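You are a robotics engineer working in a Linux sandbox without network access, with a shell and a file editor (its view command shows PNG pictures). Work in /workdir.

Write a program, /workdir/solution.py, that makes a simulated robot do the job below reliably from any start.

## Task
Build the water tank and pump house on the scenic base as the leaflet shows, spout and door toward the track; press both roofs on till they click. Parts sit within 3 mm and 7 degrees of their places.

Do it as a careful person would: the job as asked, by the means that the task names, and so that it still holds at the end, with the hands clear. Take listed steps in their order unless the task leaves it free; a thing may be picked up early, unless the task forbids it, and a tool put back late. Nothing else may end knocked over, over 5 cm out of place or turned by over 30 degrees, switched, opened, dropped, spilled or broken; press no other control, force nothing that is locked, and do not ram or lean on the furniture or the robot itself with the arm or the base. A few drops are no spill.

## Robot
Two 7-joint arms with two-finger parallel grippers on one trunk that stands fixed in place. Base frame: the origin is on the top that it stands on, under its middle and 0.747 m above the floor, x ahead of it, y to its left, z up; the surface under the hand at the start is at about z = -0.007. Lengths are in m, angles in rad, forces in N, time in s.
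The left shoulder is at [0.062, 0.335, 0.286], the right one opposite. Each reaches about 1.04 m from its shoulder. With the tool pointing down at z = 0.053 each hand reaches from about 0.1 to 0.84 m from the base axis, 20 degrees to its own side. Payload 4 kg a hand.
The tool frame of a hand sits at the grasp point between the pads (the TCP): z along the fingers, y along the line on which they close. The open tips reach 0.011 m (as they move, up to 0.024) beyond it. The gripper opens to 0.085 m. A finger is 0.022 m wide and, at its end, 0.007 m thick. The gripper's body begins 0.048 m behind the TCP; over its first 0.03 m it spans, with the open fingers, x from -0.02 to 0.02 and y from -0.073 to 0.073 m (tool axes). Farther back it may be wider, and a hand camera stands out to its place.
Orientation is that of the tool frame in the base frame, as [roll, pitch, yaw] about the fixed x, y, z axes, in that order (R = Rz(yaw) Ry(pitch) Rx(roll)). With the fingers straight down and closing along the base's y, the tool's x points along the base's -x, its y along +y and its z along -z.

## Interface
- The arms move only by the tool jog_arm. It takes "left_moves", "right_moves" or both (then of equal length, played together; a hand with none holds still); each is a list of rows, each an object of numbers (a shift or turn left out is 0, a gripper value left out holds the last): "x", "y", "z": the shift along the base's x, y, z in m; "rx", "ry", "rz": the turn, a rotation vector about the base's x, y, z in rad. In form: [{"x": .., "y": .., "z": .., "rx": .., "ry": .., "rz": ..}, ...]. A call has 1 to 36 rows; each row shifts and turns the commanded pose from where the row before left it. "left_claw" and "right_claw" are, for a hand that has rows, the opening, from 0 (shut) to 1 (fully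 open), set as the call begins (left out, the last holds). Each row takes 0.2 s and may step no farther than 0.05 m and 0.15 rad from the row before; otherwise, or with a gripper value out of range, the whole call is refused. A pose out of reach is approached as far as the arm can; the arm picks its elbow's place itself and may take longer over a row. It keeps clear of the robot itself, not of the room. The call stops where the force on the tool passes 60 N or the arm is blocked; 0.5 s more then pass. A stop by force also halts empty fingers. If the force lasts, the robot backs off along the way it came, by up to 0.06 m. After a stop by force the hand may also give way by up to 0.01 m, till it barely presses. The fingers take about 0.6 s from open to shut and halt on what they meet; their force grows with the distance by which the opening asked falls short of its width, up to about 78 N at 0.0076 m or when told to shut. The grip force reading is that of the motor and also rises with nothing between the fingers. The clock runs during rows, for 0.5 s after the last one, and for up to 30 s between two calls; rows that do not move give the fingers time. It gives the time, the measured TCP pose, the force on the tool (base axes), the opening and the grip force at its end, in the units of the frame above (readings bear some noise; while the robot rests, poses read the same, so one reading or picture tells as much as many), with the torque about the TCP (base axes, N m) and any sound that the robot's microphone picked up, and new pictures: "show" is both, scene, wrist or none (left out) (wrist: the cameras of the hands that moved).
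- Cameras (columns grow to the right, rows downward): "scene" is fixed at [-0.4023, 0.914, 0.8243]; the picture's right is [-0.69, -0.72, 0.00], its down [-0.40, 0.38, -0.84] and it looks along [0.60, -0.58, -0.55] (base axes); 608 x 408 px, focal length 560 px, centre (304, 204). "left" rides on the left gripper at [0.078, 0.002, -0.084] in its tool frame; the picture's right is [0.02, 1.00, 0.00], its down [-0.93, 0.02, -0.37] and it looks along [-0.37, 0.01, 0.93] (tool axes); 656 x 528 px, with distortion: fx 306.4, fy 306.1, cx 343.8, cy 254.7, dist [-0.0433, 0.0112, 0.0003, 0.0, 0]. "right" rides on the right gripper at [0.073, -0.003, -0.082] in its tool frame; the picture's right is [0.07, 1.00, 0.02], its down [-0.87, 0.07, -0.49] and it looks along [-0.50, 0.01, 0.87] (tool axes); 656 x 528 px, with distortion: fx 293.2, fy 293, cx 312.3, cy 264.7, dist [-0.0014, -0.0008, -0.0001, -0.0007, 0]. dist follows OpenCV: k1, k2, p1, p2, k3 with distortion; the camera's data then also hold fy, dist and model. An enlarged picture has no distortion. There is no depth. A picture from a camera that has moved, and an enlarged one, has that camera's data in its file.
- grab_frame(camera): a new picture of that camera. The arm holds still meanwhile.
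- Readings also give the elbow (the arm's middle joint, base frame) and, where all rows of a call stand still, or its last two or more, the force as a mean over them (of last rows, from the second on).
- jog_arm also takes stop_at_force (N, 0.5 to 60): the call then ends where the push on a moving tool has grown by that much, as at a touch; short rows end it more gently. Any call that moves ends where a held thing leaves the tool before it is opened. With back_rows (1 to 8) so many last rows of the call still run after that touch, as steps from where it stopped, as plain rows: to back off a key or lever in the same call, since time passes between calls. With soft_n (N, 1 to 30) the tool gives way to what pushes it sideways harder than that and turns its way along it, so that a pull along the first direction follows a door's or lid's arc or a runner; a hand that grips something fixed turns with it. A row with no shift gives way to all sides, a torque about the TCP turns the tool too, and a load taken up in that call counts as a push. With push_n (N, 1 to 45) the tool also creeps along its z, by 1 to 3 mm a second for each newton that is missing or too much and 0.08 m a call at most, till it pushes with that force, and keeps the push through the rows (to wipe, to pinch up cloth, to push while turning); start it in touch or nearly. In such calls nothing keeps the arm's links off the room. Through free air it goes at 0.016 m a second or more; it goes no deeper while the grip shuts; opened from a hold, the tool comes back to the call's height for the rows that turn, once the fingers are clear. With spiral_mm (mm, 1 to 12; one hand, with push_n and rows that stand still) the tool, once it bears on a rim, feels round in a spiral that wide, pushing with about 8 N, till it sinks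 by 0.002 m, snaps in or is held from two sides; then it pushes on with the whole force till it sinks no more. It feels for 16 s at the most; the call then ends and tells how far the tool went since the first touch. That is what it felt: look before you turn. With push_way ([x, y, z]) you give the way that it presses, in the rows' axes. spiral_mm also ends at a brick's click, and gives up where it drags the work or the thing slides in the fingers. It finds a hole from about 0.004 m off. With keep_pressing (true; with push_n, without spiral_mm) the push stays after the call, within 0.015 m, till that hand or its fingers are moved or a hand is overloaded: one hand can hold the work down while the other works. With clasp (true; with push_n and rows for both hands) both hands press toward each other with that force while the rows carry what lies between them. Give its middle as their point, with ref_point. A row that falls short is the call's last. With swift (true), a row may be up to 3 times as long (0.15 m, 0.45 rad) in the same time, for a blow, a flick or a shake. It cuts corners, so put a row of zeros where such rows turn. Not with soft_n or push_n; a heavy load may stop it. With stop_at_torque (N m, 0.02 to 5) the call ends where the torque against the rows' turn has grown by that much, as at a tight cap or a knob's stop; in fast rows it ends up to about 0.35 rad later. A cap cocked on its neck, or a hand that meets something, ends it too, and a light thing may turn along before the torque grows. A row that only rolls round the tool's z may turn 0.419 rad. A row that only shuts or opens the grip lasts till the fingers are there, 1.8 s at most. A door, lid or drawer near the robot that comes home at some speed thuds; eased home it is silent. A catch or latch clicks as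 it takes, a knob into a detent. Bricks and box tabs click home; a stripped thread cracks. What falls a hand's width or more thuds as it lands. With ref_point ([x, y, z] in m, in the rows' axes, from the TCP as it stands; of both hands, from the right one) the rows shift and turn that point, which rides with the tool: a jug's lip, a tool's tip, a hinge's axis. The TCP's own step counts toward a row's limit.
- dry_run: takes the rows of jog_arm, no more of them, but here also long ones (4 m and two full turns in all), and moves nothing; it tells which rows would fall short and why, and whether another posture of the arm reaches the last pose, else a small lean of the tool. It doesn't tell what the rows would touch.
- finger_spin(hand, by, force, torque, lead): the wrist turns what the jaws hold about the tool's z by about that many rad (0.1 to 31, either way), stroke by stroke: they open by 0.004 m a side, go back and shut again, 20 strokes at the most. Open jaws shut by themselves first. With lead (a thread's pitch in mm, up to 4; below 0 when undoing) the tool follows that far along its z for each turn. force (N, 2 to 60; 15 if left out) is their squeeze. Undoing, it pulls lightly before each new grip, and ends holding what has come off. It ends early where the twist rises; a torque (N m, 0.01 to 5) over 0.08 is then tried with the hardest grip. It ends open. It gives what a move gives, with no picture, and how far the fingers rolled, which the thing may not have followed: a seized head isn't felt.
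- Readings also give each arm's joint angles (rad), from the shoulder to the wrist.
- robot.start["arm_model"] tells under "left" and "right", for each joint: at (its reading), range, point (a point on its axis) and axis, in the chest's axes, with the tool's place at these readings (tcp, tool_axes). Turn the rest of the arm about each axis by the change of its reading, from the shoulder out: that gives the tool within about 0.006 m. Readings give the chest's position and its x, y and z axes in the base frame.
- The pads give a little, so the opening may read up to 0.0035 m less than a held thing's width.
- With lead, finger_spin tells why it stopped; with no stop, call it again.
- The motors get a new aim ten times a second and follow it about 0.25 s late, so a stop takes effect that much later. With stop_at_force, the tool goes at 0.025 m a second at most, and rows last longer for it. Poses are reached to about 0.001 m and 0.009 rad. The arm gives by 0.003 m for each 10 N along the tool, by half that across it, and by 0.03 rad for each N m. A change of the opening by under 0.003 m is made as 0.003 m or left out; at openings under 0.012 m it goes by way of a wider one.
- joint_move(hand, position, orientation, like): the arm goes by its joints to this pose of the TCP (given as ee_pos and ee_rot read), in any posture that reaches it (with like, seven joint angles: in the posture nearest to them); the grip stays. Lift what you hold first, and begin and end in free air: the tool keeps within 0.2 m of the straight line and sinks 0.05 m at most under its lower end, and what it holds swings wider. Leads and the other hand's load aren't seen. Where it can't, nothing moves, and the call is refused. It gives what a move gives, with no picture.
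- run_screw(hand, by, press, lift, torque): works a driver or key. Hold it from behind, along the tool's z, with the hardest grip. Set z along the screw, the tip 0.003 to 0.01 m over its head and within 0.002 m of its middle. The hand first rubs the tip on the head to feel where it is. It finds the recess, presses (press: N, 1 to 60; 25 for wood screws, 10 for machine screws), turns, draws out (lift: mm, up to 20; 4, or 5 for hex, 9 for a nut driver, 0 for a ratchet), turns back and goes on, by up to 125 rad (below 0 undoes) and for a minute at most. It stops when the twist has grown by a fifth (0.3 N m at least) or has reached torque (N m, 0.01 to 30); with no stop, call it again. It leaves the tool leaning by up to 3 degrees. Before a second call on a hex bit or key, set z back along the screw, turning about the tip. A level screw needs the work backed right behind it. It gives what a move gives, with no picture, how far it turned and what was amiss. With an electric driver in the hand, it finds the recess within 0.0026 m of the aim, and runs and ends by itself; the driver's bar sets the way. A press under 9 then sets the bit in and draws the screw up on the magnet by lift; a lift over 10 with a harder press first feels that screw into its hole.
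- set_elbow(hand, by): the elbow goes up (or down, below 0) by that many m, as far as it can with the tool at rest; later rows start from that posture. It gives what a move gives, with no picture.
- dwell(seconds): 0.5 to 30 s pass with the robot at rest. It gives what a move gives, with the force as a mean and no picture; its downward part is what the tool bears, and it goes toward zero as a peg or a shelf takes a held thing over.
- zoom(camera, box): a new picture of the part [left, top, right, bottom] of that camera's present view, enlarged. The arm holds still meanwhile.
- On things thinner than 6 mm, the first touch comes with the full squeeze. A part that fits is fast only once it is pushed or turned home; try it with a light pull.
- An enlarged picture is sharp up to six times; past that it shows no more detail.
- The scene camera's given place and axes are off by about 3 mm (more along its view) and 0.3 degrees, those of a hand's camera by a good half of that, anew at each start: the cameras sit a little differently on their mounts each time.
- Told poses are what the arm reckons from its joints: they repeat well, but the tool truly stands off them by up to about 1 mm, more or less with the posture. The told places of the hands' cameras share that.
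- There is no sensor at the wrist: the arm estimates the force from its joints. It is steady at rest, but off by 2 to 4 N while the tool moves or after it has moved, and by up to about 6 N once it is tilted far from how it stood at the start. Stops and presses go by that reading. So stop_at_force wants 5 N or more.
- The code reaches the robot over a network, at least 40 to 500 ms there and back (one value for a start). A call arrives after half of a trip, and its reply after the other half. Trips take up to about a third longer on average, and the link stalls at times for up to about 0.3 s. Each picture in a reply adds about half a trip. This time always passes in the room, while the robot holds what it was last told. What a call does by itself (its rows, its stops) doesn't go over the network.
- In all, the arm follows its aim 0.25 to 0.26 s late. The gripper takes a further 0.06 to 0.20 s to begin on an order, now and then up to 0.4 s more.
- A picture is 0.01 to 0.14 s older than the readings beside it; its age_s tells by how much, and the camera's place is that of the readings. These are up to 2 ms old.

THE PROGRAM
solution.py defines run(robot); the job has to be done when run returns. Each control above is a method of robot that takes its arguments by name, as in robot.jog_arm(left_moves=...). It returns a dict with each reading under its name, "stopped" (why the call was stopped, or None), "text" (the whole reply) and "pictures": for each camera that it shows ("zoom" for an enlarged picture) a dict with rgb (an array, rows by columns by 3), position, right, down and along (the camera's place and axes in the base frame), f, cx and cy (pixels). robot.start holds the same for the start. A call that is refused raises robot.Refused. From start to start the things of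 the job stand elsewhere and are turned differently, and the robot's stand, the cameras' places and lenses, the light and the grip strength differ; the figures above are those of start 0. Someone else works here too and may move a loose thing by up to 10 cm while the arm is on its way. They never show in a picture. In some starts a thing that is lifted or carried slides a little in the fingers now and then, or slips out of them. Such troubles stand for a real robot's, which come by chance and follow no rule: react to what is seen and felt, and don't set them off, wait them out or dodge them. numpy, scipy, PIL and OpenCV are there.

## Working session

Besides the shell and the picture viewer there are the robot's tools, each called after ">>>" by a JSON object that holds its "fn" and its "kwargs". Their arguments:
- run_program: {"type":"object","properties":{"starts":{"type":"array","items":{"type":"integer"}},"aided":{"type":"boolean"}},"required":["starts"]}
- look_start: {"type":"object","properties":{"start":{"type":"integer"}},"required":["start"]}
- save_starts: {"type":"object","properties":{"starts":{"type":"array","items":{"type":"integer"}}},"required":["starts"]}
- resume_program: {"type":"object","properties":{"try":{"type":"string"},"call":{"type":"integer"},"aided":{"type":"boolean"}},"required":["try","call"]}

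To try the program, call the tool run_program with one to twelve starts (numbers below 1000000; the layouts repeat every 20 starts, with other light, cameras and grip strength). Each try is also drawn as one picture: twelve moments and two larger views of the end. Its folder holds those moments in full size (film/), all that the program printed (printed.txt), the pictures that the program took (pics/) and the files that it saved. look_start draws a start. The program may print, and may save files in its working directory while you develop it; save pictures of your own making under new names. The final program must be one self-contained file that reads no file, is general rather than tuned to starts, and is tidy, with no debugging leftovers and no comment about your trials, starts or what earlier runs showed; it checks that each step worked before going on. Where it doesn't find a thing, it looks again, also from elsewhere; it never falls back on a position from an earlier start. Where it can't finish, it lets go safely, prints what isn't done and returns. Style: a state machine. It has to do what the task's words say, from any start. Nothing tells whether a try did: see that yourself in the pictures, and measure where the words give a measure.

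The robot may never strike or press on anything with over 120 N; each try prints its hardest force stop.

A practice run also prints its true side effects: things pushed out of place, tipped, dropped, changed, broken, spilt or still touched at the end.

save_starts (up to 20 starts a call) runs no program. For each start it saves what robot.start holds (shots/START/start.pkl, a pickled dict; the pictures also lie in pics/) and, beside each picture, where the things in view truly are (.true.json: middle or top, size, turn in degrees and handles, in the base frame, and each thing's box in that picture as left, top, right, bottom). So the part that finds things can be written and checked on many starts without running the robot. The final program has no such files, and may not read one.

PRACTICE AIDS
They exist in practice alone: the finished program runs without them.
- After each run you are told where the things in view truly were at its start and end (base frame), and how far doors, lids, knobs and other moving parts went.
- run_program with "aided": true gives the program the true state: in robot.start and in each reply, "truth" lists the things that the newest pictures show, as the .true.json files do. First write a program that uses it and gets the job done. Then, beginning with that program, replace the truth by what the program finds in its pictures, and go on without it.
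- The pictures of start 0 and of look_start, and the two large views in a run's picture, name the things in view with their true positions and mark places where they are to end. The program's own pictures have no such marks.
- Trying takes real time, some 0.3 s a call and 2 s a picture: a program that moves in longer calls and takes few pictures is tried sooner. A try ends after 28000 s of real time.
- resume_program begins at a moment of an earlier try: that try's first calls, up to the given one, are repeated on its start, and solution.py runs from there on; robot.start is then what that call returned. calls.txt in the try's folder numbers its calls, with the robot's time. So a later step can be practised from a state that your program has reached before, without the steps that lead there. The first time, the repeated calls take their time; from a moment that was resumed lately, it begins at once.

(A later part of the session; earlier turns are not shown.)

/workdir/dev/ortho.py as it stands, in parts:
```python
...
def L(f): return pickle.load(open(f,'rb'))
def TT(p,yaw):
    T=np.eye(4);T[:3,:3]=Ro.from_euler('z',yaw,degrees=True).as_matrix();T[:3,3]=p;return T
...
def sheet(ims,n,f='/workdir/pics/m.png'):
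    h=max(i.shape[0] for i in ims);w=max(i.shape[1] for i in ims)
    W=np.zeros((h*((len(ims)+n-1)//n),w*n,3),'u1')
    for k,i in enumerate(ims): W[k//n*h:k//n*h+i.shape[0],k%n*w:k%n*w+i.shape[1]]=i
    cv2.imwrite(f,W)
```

View /workdir/pics/m.png

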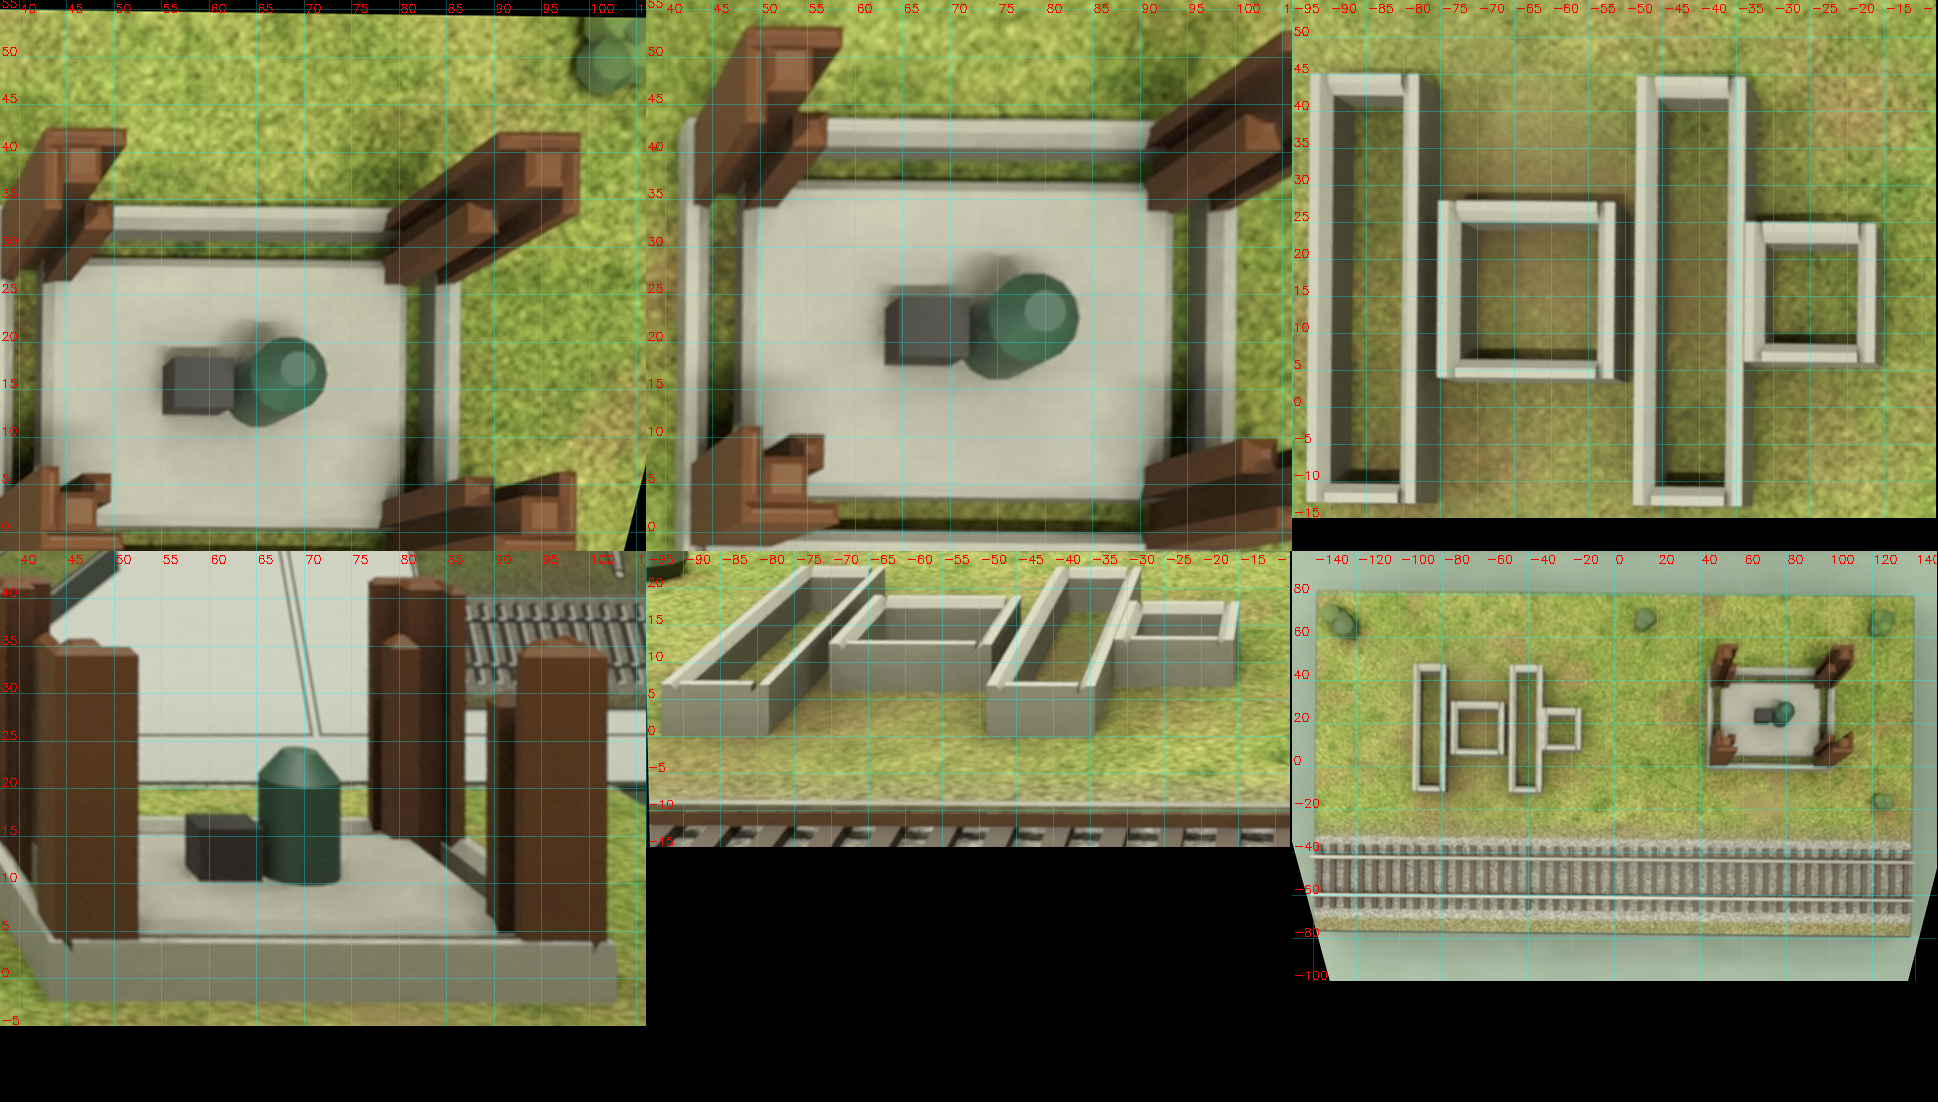

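View /workdir/pics/m2.png

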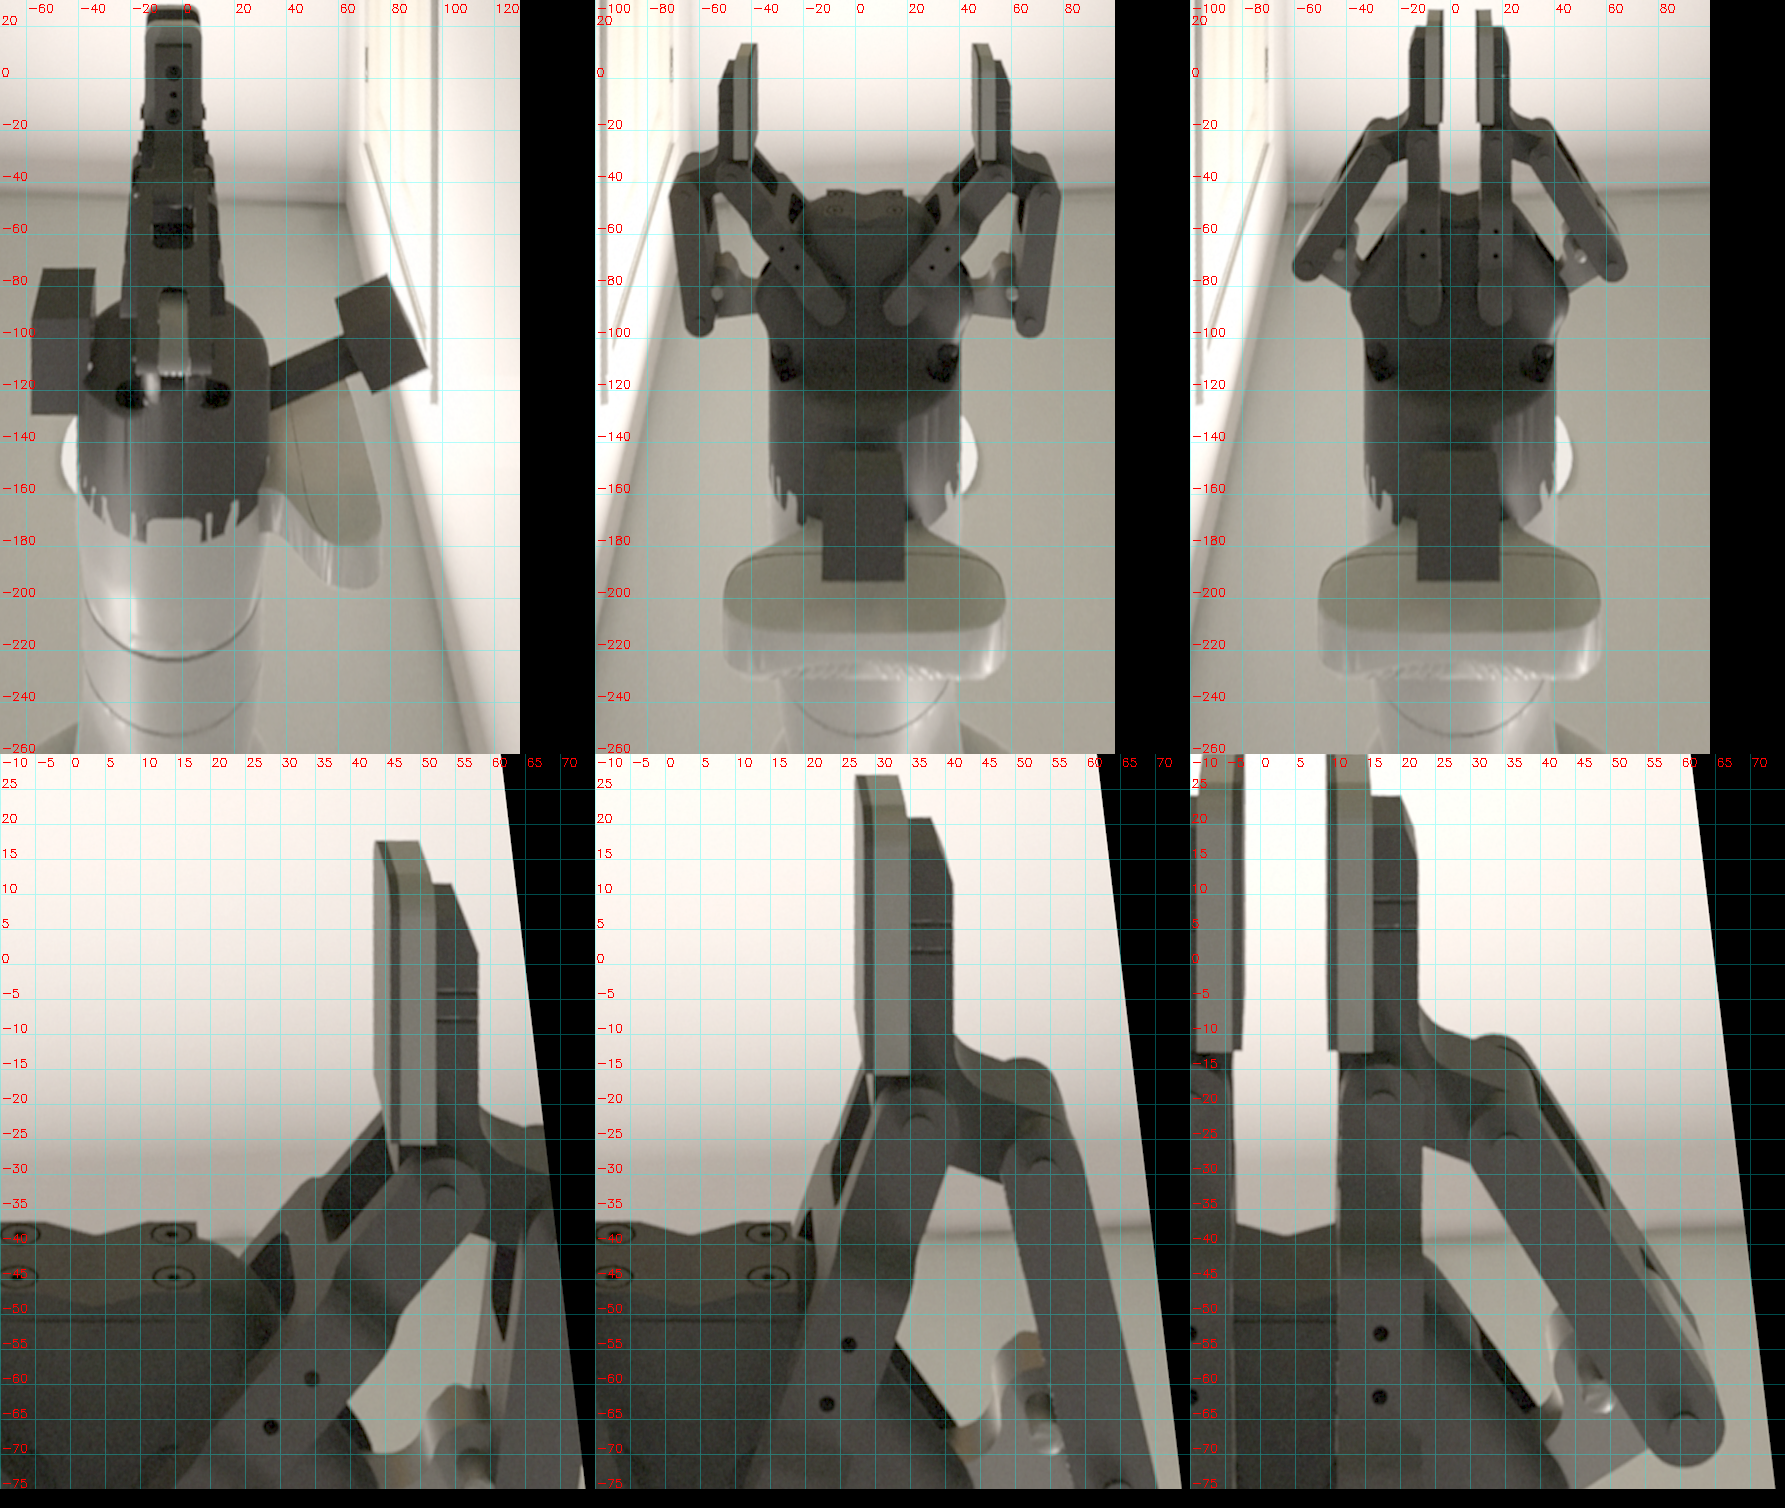

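```bash
cd /workdir; mkdir -p dev/src; cat > dev/src/a_geometry.py <<'E'
"""Builds the water stop kit: the water tank and the pump house on the scenic base.

Every part has a solid model.  The hand cameras find the parts by colour and outline and fit the
models to their edges.  A planner picks a grip that is clear at both ends of the way, and each part
is measured in the fingers against the base before it goes into its seat.  `Build` at the end of the
file is the state machine that leads through the leaflet's steps.
"""
import itertools
from dataclasses import dataclass, field

import cv2
import numpy as np
from scipy import ndimage
from scipy.spatial import ConvexHull
from scipy.spatial.transform import Rotation

MM = 1e-3
X, Y, Z = np.eye(3)


# ---------------------------------------------------------------------------------------------
# Poses and solids
# ---------------------------------------------------------------------------------------------

def norm(v):
    return np.linalg.norm(v, axis=-1)


def unit(v):
    return v / np.maximum(norm(v), 1e-12)[..., None]


def pose_of(place=(0, 0, 0), turn=(0, 0, 0)):
    """A 4 x 4 pose from a place and a rotation vector or matrix."""
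    pose = np.eye(4)
    turn = np.asarray(turn, float)
    pose[:3, :3] = turn if turn.ndim == 2 else Rotation.from_rotvec(turn).as_matrix()
    pose[:3, 3] = place
    return pose


def spin(axis, angle):
    return pose_of(turn=axis * angle)


def shifted(pose, by):
    return pose_of(by) @ pose


def inverse(pose):
    return pose_of(-pose[:3, :3].T @ pose[:3, 3], pose[:3, :3].T)


def carry(pose, points):
    return np.asarray(points) @ pose[:3, :3].T + pose[:3, 3]


def turn_between(first, second):
    return Rotation.from_matrix(second[:3, :3] @ first[:3, :3].T).as_rotvec()


def swing(first, second):
    """The least turn that takes one direction to another."""
    return pose_of(turn=Rotation.align_vectors([second], [first])[0].as_matrix())


def span(low, high, step):
    return np.linspace(low, high, max(2, int(np.ceil(abs(high - low) / step - 1e-6)) + 1))


def grid(*axes):
    return np.stack(np.meshgrid(*axes, indexing="ij"), -1).reshape(-1, len(axes))


class Solid:
    """The convex hull of some corners (in mm), all in one paint."""

    def __init__(self, corners, paint=None):
        hull = ConvexHull(np.asarray(corners, float))
        alike = np.abs(hull.equations[:, None] - hull.equations[None]).max(-1) < 1e-4
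        first, face = np.unique(alike.argmax(1), return_inverse=True)
        points = hull.points * MM
        self.paint = paint
        self.corners = points[hull.vertices]
        self.planes = hull.equations[first] * [1, 1, 1, MM]
        self.triangles = points[hull.simplices]
        self.normals = hull.equations[:, :3]
        self.edges = [(*points[np.delete(hull.simplices[i], k)], self.normals[i], self.normals[j])
                      for i, row in enumerate(hull.neighbors) for k, j in enumerate(row)
                      if face[i] < face[j]]


class Shape:
    """A union of solids, with sample points on its edges and on its skin."""

    def __init__(self, solids, edge_step=1.2 * MM, skin_step=1.5 * MM):
        self.solids = solids
        self.planes = np.concatenate([s.planes for s in solids]).astype(np.float32)
        self.firsts = np.cumsum([0] + [len(s.planes) for s in solids[:-1]])
        self.corners = np.concatenate([s.corners for s in solids])
        self.low, self.high = self.corners.min(0), self.corners.max(0)
        self.middle = (self.low + self.high) / 2
        self.radius = norm(self.corners - self.middle).max()
        self._sample_edges(edge_step)
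        self._sample_skin(skin_step)

    def _sample_edges(self, step):
        rows = []
        for solid in self.solids:
            for start, end, left, right in solid.edges:
                count = int(np.clip(np.ceil(norm(end - start) / step), 1, 60))
                rows += [(start + (end - start) * (k + 0.5) / count, unit(end - start), left, right)
                         for k in range(count)]
        point, way, left, right = np.array(rows).transpose(1, 0, 2)
        out, across = unit(left + right), unit(left - right)
        exposed = np.ones(len(point), bool)
        for probe in (out, across, -across):
            others = np.sort(self.gaps(point + 0.05 * MM * probe), axis=1)[:, 0]
            exposed &= others > 0
        self.edge_point, self.edge_way = point[exposed], way[exposed]
        self.edge_left, self.edge_right = left[exposed], right[exposed]
        self.edge_sharp = (self.edge_left * self.edge_right).sum(1) < np.cos(0.6)

    def _sample_skin(self, step):
        triangles = np.concatenate([s.triangles for s in self.solids])
        normals = np.concatenate([s.normals for s in self.solids])
        paints = np.concatenate([[s.paint] * len(s.normals) for s in self.solids])
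        sides = triangles[:, 1:] - triangles[:, :1]
        area = np.cumsum(norm(np.cross(sides[:, 0], sides[:, 1])) / 2)
        index = np.searchsorted(area, np.arange(step ** 2 / 2, area[-1], step ** 2))
        share = np.outer(np.arange(1, len(index) + 1), [0.7548777, 0.5698403]) % 1
        share = np.where(share.sum(1, keepdims=True) > 1, 1 - share, share)
        point = triangles[index, 0] + np.einsum("nk,nkd->nd", share, sides[index])
        exposed = self.gap(point + 0.1 * MM * normals[index]) > 0
        self.skin_point, self.skin_normal = point[exposed], normals[index][exposed]
        self.skin_paint = paints[index][exposed]

    def gaps(self, points):
        """How far each point lies outside each solid (a lower bound; negative inside)."""
        heights = self.planes[:, :3] @ points.astype(np.float32).T + self.planes[:, 3:]
        return np.stack([block.max(0) for block in np.split(heights, self.firsts[1:])], 1)

    def gap(self, points):
        return self.gaps(points).min(1)

    def hides(self, eye, points):
        """Which points cannot be seen from the eye because the shape is in the way."""
        hidden = np.zeros(len(points), bool)
        near = (points + 0.15 * MM * unit(eye - points)).T
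        for solid in self.solids:
            normal, offset = solid.planes[:, :3], solid.planes[:, 3:] + 0.02 * MM
            at_point, at_eye = normal @ near + offset, normal @ eye[:, None] + offset
            maybe = np.flatnonzero(~((at_point > 0) & (at_eye > 0)).any(0) & ~hidden)
            at_point = at_point[:, maybe]
            crossing = at_point / (at_point - at_eye + 1e-15)
            enter = np.where(at_point > 0, crossing, 0).max(0, initial=0)
            leave = np.where(at_eye > 0, crossing, 1).min(0, initial=1)
            hidden[maybe] = enter < leave
        return hidden


@dataclass(eq=False)
class Body:
    """A shape at a pose."""
    shape: Shape
    pose: np.ndarray
    scale: float = 1.0

    def at(self, pose):
        return Body(self.shape, pose, self.scale)

    def outward(self, points):
        return carry(self.pose, np.asarray(points) * self.scale)

    def inward(self, points):
        return carry(inverse(self.pose), points) / self.scale

    @property
    def middle(self):
        return self.outward(self.shape.middle)

    @property
    def corners(self):
        return self.outward(self.shape.corners)

    @property
    def radius(self):
        return self.shape.radius * self.scale

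    @property
    def cloud(self):
        return self.outward(np.concatenate([self.shape.edge_point[self.shape.edge_sharp],
                                            self.shape.skin_point[::2]]))

    def gap(self, points):
        return self.shape.gap(self.inward(points)) * self.scale

    def hides(self, eye, points):
        return self.shape.hides(self.inward(eye), self.inward(points))


def box(x, y, z, paint=None):
    """Each of x, y and z is a range, or a width about zero."""
    return Solid(grid(*[side if np.ndim(side) else (-side / 2, side / 2) for side in (x, y, z)]), paint)


def block(x, y, z, paint, foot=0.0, head=0.0, at=(0, 0)):
    """A box with its bottom edges chamfered by `foot` and its top edges by `head`."""
    levels = ((z[0], foot), (z[0] + foot, 0), (z[1] - head, 0), (z[1], head))
    return Solid([(at[0] + i * (x / 2 - cut), at[1] + j * (y / 2 - cut), height)
                  for height, cut in levels for i in (-1, 1) for j in (-1, 1)], paint)


def lathe(profile, paint=None, sides=32, pose=np.eye(4)):
    """A round solid from (radius, height) pairs."""
    angles = np.arange(sides) * 2 * np.pi / sides
    return Solid(carry(pose, [(r * np.cos(a), r * np.sin(a), z) for r, z in profile for a in angles]), paint)


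def rod(start, end, radii, paint=None, sides=8):
    way = np.subtract(end, start, dtype=float)
    return lathe(zip(radii, (0, norm(way))), paint, sides, shifted(swing(Z, way), start))


def socket(x, y, wall, z, lead, paint, at=(0, 0)):
    """Four walls, x by y outside, with a lead-in on the inner side at the height z[1]."""
    sunk = z[1] - np.sign(z[1] - z[0]) * lead
    section = ((0, z[0]), (0, z[1]), (wall - lead, z[1]), (wall, sunk), (wall, z[0]))
    walls = []
    for side in (-1, 1):
        walls.append([(side * (x / 2 - d), end * y / 2, h) for d, h in section for end in (-1, 1)])
        walls.append([(end * (x / 2 - wall), side * (y / 2 - d), h) for d, h in section for end in (-1, 1)])
    return [Solid(np.add(corners, (*at, 0)), paint) for corners in walls]
E
cat > dev/params.py <<'E'
from src.a_geometry import *
def base(p):
    S=[box(280,p['by'],(-p['bh'],0),'grass')]
    tx,ty,hx,hy=p['tx'],p['ty'],p['hx'],p['hy']
    for dx,w,l in ((0,p['cs'],p['cs']),(-p['fx'],p['fw'],p['fl']),(p['fx'],p['fw'],p['fl']),(p['lx'],p['lw'],p['ll'])):
        S+=socket(w,l,p['sw'],(0,p['sh']),p['sl'],'concrete',(tx+dx,ty))
    S+=socket(p['kx'],p['ky'],p['kw'],(0,p['kh']),p['kl'],'concrete',(hx,hy))
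    S.append(block(p['flx'],p['fly'],(0,p['flh']),'concrete',head=p['flc'],at=(hx,hy)))
    for i in(-1,1):
        for j in(-1,1):
            S.append(block(p['cw'],p['cw'],(0,p['ch']),'post',head=p['cc'],at=(hx+i*p['cx'],hy+j*p['cy'])))
            S.append(block(p['iw'],p['iw'],(0,p['ih']),'post',head=p['ic'],at=(hx+i*p['ix'],hy+j*p['iy'])))
            sec=((0,0),(0,p['ph']),(p['pt']-p['pc'],p['ph']),(p['pt'],p['ph']-p['pc']),(p['pt'],0))
            S.append(block(p['pl'],p['pt'],(0,p['ph']),'post',head=p['pc'],at=(hx+i*(p['px']-p['pl']/2),hy+j*(p['py']-p['pt']/2))))
            S.append(block(p['pt'],p['pl2'],(0,p['ph']),'post',head=p['pc'],at=(hx+i*(p['px']-p['pt']/2),hy+j*(p['py']-p['pl2']/2))))
    return S
P={'base':dict(by=160,bh=20,tx=-62,ty=16,hx=72,hy=20,cs=23.8,fx=22,fw=14.8,fl=57.8,lx=38.4,lw=17.8,ll=18.8,sw=2.5,sh=7,sl=1.2,
 kx=58,ky=45.6,kw=2,kh=6,kl=1,flx=45,fly=33.5,flh=6,flc=1,cw=4.2,ch=36,cc=.9,cx=24.5,cy=18.5,iw=3.4,ih=28,ic=1,ix=20.8,iy=14.8,ph=36,pt=2,pc=.7,pl=9,pl2=9,px=28.5,py=22.5)}
def casing(p): return [block(p['w'],p['w'],(0,p['h']),'red',foot=p['c'])]
P['casing']=dict(w=18,h=51.4,c=1)
def frame(p):
    S=[block(p['sw'],p['sl'],(0,p['sh']),'timber',foot=p['c']),block(p['bw'],p['bl'],(p['bz'],p['h']),'timber',head=p['hc'])]
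    for y in(-p['py'],0,p['py']): S.append(box(p['pw'],(y-p['pl']/2,y+p['pl']/2),(p['sh']-1,p['bz']+1),'timber'))
    return S
P['frame']=dict(sw=9,sl=52,sh=8,c=1,bw=5,bl=52,bz=47,h=52,hc=.6,py=23.3,pw=4.5,pl=4.5)
def platform(p):
    return [box(p['x'],p['y'],(4,p['d']),'deck')]+socket(p['x'],p['y'],p['kw'],(4,0),1.2,'timber')+socket(p['r'],p['r'],p['rw'],(p['d'],p['h']),p['rl'],'timber')
P['platform']=dict(x=55,y=58,d=8.4,kw=2.5,r=39,rw=2.3,h=12.4,rl=1.2)
def ring(ro,ri,z0,z1,paint,n=32):
    a=np.arange(n+1)*2*np.pi/n
    return [Solid([(r*np.cos(b),r*np.sin(b),z) for r in(ro,ri) for z in(z0,z1) for b in a[k:k+2]],paint) for k in range(n)]
def tank(p):
    return [block(p['f'],p['f'],(0,p['z0']),'timber',foot=1),lathe([(p['r0'],p['z0']),(p['r1']+(p['r0']-p['r1'])*(p['h']-p['wz'])/(p['h']-p['z0']),p['wz'])],'red')]+ring(p['r1'],p['ri'],p['wz'],p['h'],'red')+[rod((0,-p['sy0'],p['sz0']),(0,-p['sy1'],p['sz1']),(p['sr0'],p['sr1']),'zinc',12),box(p['bw'],(-p['by'],-24),(p['bz0'],p['bz1']),'black')]
P['tank']=dict(f=34,z0=5,r0=26,r1=25.5,ri=22.7,wz=39,h=48,sy0=29,sz0=10,sy1=42.5,sz1=38,sr0=2.5,sr1=1.6,bw=10,by=29,bz0=6,bz1=12)
def roundroof(p):
    return [lathe([(p['pr']-p['pc'],0),(p['pr'],p['pc']),(p['pr'],p['z0'])],'plug'),lathe([(p['r'],p['z0']),(p['r'],p['z1']),(p['kr'],p['z2'])],'green'),lathe([(p['kr'],p['z2']),(p['kr'],p['z3'])],'knob',16),lathe([(p['cr'],p['z3']),(.3,p['h'])],'green',16)]
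P['roundroof']=dict(pr=22.3,pc=1.5,z0=6,r=28.5,z1=8,kr=6.5,z2=18,z3=27,cr=7,h=30)
def gable(p):
    return [block(p['px'],p['py'],(0,p['z0']),'plug',foot=p['pc']),
      Solid([(i*p['gx']/2,y,z) for i in(-1,1) for y,z in((-p['gy']/2,p['z0']),(p['gy']/2,p['z0']),(0,p['rz']-p['t']))],'yellow')]+[
      Solid([(i*p['x']/2,y,z-d) for i in(-1,1) for y,z in((0,p['rz']),(j*p['y']/2,p['ez'])) for d in(0,p['t'])],'slate') for j in(-1,1)]+socket(p['s'],p['s'],p['sw'],(12,p['h']),p['sl'],'concrete')+[box(14,14,(12,p['fz']),'concrete')]
P['gable']=dict(px=44.5,py=32.5,z0=5,pc=1.2,gx=56,gy=46,rz=18,t=1.3,x=58,y=49,ez=6.5,s=17,sw=2,h=25.7,sl=1.2,fz=19.7)
def ladder(p):
    S=[block(p['fx'],p['fy'],(0,p['fh']),'concrete',foot=1)]
    for j in(-1,1): S.append(box(p['rx'],(j*p['w']/2,j*(p['w']/2-p['rw'])),(p['fh']-1,p['h']),'white'))
    return S
P['ladder']=dict(fx=12,fy=13,fh=8,rx=3,w=12,rw=1.5,h=100)
def wall(p): return [block(p['l'],p['t'],(0,p['h']),'yellow',foot=p['c'])]
P['wall']=dict(l=44,t=3.2,h=35.7,c=.8)
endwall=wall;P['endwall']=dict(l=32,t=3.2,h=35.7,c=.8)
def chimney(p): return [block(p['w'],p['w'],(0,p['z']),'brick',foot=1),box(p['cw'],p['cw'],(p['z'],p['h']),'concrete'),box(p['fw'],p['fw'],(p['z'],p['h']+.1),'black')]
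P['chimney']=dict(w=12,z=21.5,cw=13,h=23,fw=6.6)
E
cat > dev/src/c_vision.py <<'E'
from src.a_geometry import *  # DEV


# ---------------------------------------------------------------------------------------------
# Pictures, and fitting a body to the edges in them
# ---------------------------------------------------------------------------------------------

@dataclass(eq=False)
class View:
    """An undistorted picture, its camera's pose, and the bodies known to stand in front of it."""
    rgb: np.ndarray
    pose: np.ndarray
    focal: float
    centre: np.ndarray
    screens: list = field(default_factory=list)

    @property
    def eye(self):
        return self.pose[:3, 3]

    def project(self, points):
        local = (points - self.eye) @ self.pose[:3, :3]
        return self.centre + self.focal * local[..., :2] / np.maximum(local[..., 2:], 1e-3)

    def rays(self, pixels):
        flat = (pixels - self.centre) / self.focal
        return np.concatenate([flat, np.ones_like(flat[..., :1])], -1) @ self.pose[:3, :3].T

    def on_level(self, pixels, height):
        rays = self.rays(pixels)
        return self.eye + rays * (height - self.eye[2]) / np.minimum(rays[..., 2:], -0.02)

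    def contains(self, pixels, border=3):
        size = np.array(self.rgb.shape[1::-1])
        return ((pixels >= border) & (pixels < size - border)).all(-1)

    def pixel_size(self, point):
        return max((point - self.eye) @ self.pose[:3, 2], 0.02) / self.focal

    def sees(self, points, others=()):
        seen = self.contains(self.project(points))
        for body in (*others, *self.screens):
            if seen.any():
                seen[seen] = ~body.hides(self.eye, points[seen])
        return seen


def outline(body, eye):
    """The edge samples that may show from the eye, and which of them have a face turned away."""
    shape = body.shape
    sight = body.inward(eye) - shape.edge_point
    left, right = (sight * shape.edge_left).sum(1) > 0, (sight * shape.edge_right).sum(1) > 0
    index = np.flatnonzero((left != right) | (shape.edge_sharp & left))
    return index, (left != right)[index]


def sample(image, pixels):
    flat = pixels.reshape(len(pixels), -1, 2).astype(np.float32)
    values = cv2.remap(image, flat, None, cv2.INTER_LINEAR, borderMode=cv2.BORDER_REPLICATE)
    return values.reshape(pixels.shape[:-1] + image.shape[2:])


class Trace:
    """The picture's edges that lie across a body's edges, within `reach` to either side."""
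    STEPS = 9

    def __init__(self, body, view, others, reach):
        index, rim = outline(body, view.eye)
        seen = view.sees(body.outward(body.shape.edge_point[index]), (body, *others))
        self.view, self.rim = view, rim[seen]
        self.points = body.shape.edge_point[index[seen]]
        if len(self.points):
            self._search(body, body.shape.edge_way[index[seen]], reach)

    def _search(self, body, ways, reach):
        view, world = self.view, body.outward(self.points)
        self.pixels = view.project(world)
        self.pixel_size = view.pixel_size(world.mean(0))
        along = view.project(body.outward(self.points + ways * MM)) - self.pixels
        self.share = np.minimum(norm(along) * self.pixel_size / MM, 1) * np.where(self.rim, 1, 0.5)
        along = unit(along)
        self.across = along[:, ::-1] * [1, -1]
        step = max(reach / self.pixel_size / self.STEPS, 0.5)
        self.reach = step * self.STEPS
        image = cv2.GaussianBlur(view.rgb.astype(np.float32), (0, 0), max(0.8 * step, 0.7))
        offsets = np.arange(-self.STEPS - 2, self.STEPS + 3) * step
        taps = np.arange(-2, 3) * max(step, 0.3 * MM / self.pixel_size)
        strip = sample(image, self.pixels[:, None, None] + offsets[:, None, None] * self.across[:, None, None]
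                       + taps[:, None] * along[:, None, None])
        profile = strip.mean(2)
        change = norm(profile[:, 2:] - profile[:, :-2])
        skew = norm(strip[:, 1:-1, -1] - strip[:, 1:-1, 0]) * step / taps[-1]
        before, here, after = change[:, :-2], change[:, 1:-1], change[:, 2:]
        contrast = (here - 1.5 * skew[:, 1:-1]) / (norm(profile[:, 2:-2]) + 40) / min(step, 1.5)
        peak = (here > before) & (here >= after) & (contrast > 0)
        self.strength = peak * contrast ** 2 / (contrast ** 2 + 0.035 ** 2)
        bend = np.minimum(before - 2 * here + after, -1e-6)
        self.found = offsets[2:-2] + step * np.clip((before - after) / (2 * bend), -0.5, 0.5)

    def match(self, body, slack):
        """For each sample: its place, how many pixels off its best edge lies, and the trust in that."""
        world = body.outward(self.points)
        moved = ((self.view.project(world) - self.pixels) * self.across).sum(1)
        miss = self.found - moved[:, None]
        trust = self.strength * np.exp(-0.5 * (miss / (slack * self.reach)) ** 2)
        best = np.arange(len(world)), trust.argmax(1)
        return world, miss[best], trust[best]

    def pull(self, world):
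        """Pixels across each edge for a metre's shift along each axis."""
        view = self.view
        local = (world - view.eye) @ view.pose[:3, :3]
        inward = -(self.across * local[:, :2]).sum(1) / local[:, 2]
        return np.c_[self.across, inward] @ view.pose[:3, :3].T * (view.focal / local[:, 2:])

    def weights(self, trust):
        blur = max(1.0, 0.15 * self.reach, 0.12 * MM / self.pixel_size)
        return trust * self.share / (3 * blur ** 2)


@dataclass
class Fit:
    body: Body
    support: float      # the share of the visible outline that lies on edges in the pictures
    samples: float      # how much outline was visible
    doubt: float        # how far off the body may be in its least known direction


def nudge(pose, about, step):
    """The pose shifted by step[:3] and turned about a point by step[3:6]."""
    return pose_of(about + step[:3], step[3:6]) @ shifted(pose, -about)


def fit(body, views, others=(), reach=3 * MM, leeway=(0.01, 0.01, 0.01, 0.2, 0.2, 0.2, 0)):
    """Moves a body onto its edges.  `leeway`: how far it may shift, turn and grow from its pose."""
    stiffness = 1 / np.maximum(leeway, 1e-6) ** 2
    total, normal = np.zeros(7), np.diag(stiffness)
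    levels = np.geomspace(reach, 0.5 * MM, 2 + int(np.log(reach / (0.5 * MM)) / 0.5))
    for level in levels:
        traces = [trace for view in views if len((trace := Trace(body, view, others, level)).points)]
        for slack in (0.7, 0.5, 0.35, 0.25, 0.25):
            normal, right = np.diag(stiffness), -stiffness * total
            for trace in traces:
                world, miss, trust = trace.match(body, slack)
                pull = trace.pull(world)
                slope = np.c_[pull, np.cross(world - body.middle, pull),
                              ((world - body.pose[:3, 3]) * pull).sum(1)]
                weighed = slope.T * trace.weights(trust)
                normal, right = normal + weighed @ slope, right + weighed @ miss
            step = np.linalg.solve(normal, right)
            total += step
            body = Body(body.shape, nudge(body.pose, body.middle, step), body.scale * (1 + step[6]))
    samples = sum(trace.share.sum() for trace in traces)
    support = sum(trace.share @ trace.match(body, 0.4)[2] for trace in traces) / max(samples, 10)
    lever = np.r_[1, 1, 1, [body.radius] * 4]
    doubt = np.linalg.eigvalsh(normal / np.outer(lever, lever))[0] ** -0.5
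    return Fit(body, support, samples, doubt)
E
cat > dev/dv.py <<'E'
import pickle,glob,sys,time
from src.c_vision import *
from ortho import sheet,TT,L
np.set_printoptions(precision=3,suppress=True,linewidth=200)
def V(z):
    if isinstance(z,str): z=L(z)
    R=Rotation.from_matrix(np.c_[z['right'],z['down'],z['along']]).as_matrix()
    return View(z['rgb'],pose_of(z['position'],R),z['f'],np.array([z['cx'],z['cy']])-.5)
def draw(v,bodies,gam=.7,others=(),col=(255,0,255)):
    im=(255*(v.rgb[...,::-1]/255.)**gam).astype('u1').copy()
    for b in bodies:
        i,rim=outline(b,v.eye); w=b.outward(b.shape.edge_point[i]); s=v.sees(w,(b,*others))
        for p in v.project(w[s]): cv2.circle(im,tuple(int(round(a*16)) for a in p),12,col,-1,cv2.LINE_AA,4)
    return im[::-1,::-1].copy()
def calib(fn,p,groups,scale,fixed=(),levels=(3,2,1.2,.8,.8,.5,.5),sig=1.0,fit_scale=False):
    """groups: list of [pose, views]; every group has a pose of its own"""
    p=dict(p);p0=dict(p);keys=[k for k in p if k not in fixed]
    tot=np.zeros((len(groups),6))
    for lv in levels:
        sh=Shape(fn(p)); 
        def ends(q): return np.array([(e[0],e[1]) for s in fn(q) for e in s.edges])
        from scipy.spatial import cKDTree
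        E0=ends(p); D=[]
        # displacement of solid corners per parameter
        C0=[s.corners for s in sh.solids]; own=np.concatenate([[i]*len(s.edges) for i,s in enumerate(sh.solids)])
        for k in keys:
            q=dict(p);q[k]+=.01; S=fn(q); d=np.zeros_like(E0)
            for i,s in enumerate(S):
                m=own==i; _,j=cKDTree(s.corners).query(E0[m]); d[m]=(s.corners[j]-E0[m])/.01
            D.append(d)
        D=np.array(D)
        tr=[]
        for g,(T,vs) in enumerate(groups):
            for v in vs:
                t=Trace(Body(sh,T,scale[g]),v,(),lv*MM)
                if not len(t.points): continue
                a=E0[:,0];w=E0[:,1]-a
                u=np.clip(((t.points[:,None]-a)*w).sum(-1)/(w*w).sum(-1),0,1)
                j=norm(a+u[...,None]*w-t.points[:,None]).argmin(1);u=u[np.arange(len(j)),j]
                t.D=D[:,j,0]*(1-u)[:,None]+D[:,j,1]*u[:,None]; tr.append((g,t))
        n=len(keys)
        for slack in(.7,.5,.35,.25,.25):
            st=np.r_[np.full(n,1/(sig if lv<2.5 else .05)**2),np.tile(1/np.array([.004]*3+[.004,.004,.02])**2,len(groups))]
            A=np.diag(st);b=-st*np.r_[[p[k]-p0[k] for k in keys],tot.ravel()]
            for g,t in tr:
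                B=Body(sh,groups[g][0],scale[g]);w,miss,trust=t.match(B,slack);pull=t.pull(w)
                J=np.zeros((len(w),len(st)));J[:,:n]=np.einsum('knd,nd->nk',t.D*scale[g],pull@B.pose[:3,:3])
                J[:,n+6*g:n+6*g+6]=np.c_[pull,np.cross(w-B.middle,pull)]
                W=J.T*t.weights(trust);A+=W@J;b+=W@miss
            x=np.linalg.solve(A,b)
            for k,d in zip(keys,x):p[k]+=d
            for g,t in tr:t.points=t.points+np.einsum('k,knd->nd',x[:n],t.D)
            for g in range(len(groups)):
                groups[g][0]=nudge(groups[g][0],Body(sh,groups[g][0],scale[g]).middle,x[n+6*g:n+6*g+6]);tot[g]+=x[n+6*g:n+6*g+6]
    sd=np.sqrt(np.diag(np.linalg.inv(A)))
    print(' '.join(f'{k}={p[k]:.2f}({s:.2f})' for k,s in zip(keys,sd)))
    return p,Shape(fn(p)),tot
E
cd dev; cat > cal_base.py <<'E'
from dv import *
import params as M
R='../runs/004_start0/';s=.927
T=TT([.367,.012,-.007+.020*s],-85)
sh=Shape(M.base(M.P['base']));G=[]
for k in range(6):
    vs=[V(R+f'{n}{k}.pkl') for n in('base','house','tower')]
    t0=time.time();f=fit(Body(sh,T,s),vs,reach=4*MM,leeway=(.01,.01,.01,.004,.004,.02,0));print(k,(f.body.pose[:3,3]-T[:3,3])*1e3,turn_between(T,f.body.pose),f.support,f.samples,f.doubt,time.time()-t0)
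    G.append([f.body.pose,vs])
p,sh,tot=calib(M.base,M.P['base'],G,[s]*6,levels=(2,1.2,.8,.5,.5))
for g in G: print((g[0][:3,3]-T[:3,3])*1e3,turn_between(T,g[0]))
sheet([draw(G[k][1][j],[Body(sh,G[k][0],s)]) for k,j in((0,1),(0,2),(3,0),(2,1),(4,1),(3,1))],3)
E
python3 cal_base.py
```

```text
0 [-0.144  1.079 -0.724] [-0.007  0.007  0.001] 0.6770849934745535 3291.7825950801525 0.0001508017578005445 0.31256747245788574
1 [ 0.213  1.323 -0.235] [-0.005  0.006 -0.001] 0.6624531683388744 3153.379820311715 0.0001221970346476845 0.28429627418518066
2 [0.746 1.579 0.156] [-0.001  0.001 -0.008] 0.6388870546385556 2531.836568726382 0.00012398176237377937 0.25354433059692383
3 [-1.887  0.115 -0.606] [0.    0.012 0.004] 0.6652526948044798 3022.819553853332 0.0001278381178533416 0.3001277446746826
4 [-1.649  2.042 -1.034] [0.003 0.009 0.004] 0.6593140055853695 3441.0265461743265 9.614193087332515e-05 0.3166065216064453
5 [ 0.445  0.666 -0.757] [-0.008  0.005 -0.001] 0.676951792637792 3258.0116412680995 0.00016366304052520007 0.3217790126800537
by=159.91(0.09) bh=18.62(0.12) tx=-62.08(0.07) ty=14.11(0.04) hx=72.10(0.06) hy=20.07(0.05) cs=23.85(0.03) fx=22.03(0.01) fw=14.72(0.02) fl=57.81(0.04) lx=38.25(0.03) lw=17.75(0.05) ll=18.81(0.04) sw=2.60(0.01) sh=7.59(0.05) sl=1.24(0.01) kx=57.82(0.05) ky=45.81(0.04) kw=2.58(0.02) kh=6.65(0.05) kl=1.22(0.02) flx=45.41(0.06) fly=33.34(0.05) flh=5.53(0.24) flc=0.09(0.22) cw=4.07(0.06) ch=35.99(0.14) cc=0.06(0.11) cx=24.41(0.03) cy=18.41(0.02) iw=3.24(0.03) ih=29.35(0.25) ic=-0.02(0.23) ix=21.05(0.02) iy=15.04(0.02) ph=35.84(0.05) pt=1.85(0.03) pc=0.00(0.02) pl=8.58(0.03) pl2=8.58(0.03) px=28.22(0.02) py=22.21(0.02)
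[ 0.948  1.271 -1.68 ] [-0.003 -0.003 -0.01 ]
[ 1.426  1.468 -1.138] [-0.001 -0.002 -0.01 ]
[ 1.599  1.522 -0.504] [ 0.001 -0.006 -0.01 ]
[-0.977  0.538 -1.559] [ 0.001 -0.001 -0.01 ]
[-1.195  1.114 -1.109] [ 0.002  0.002 -0.009]
[ 1.506  0.837 -1.764] [-0.003 -0.002 -0.01 ]
```

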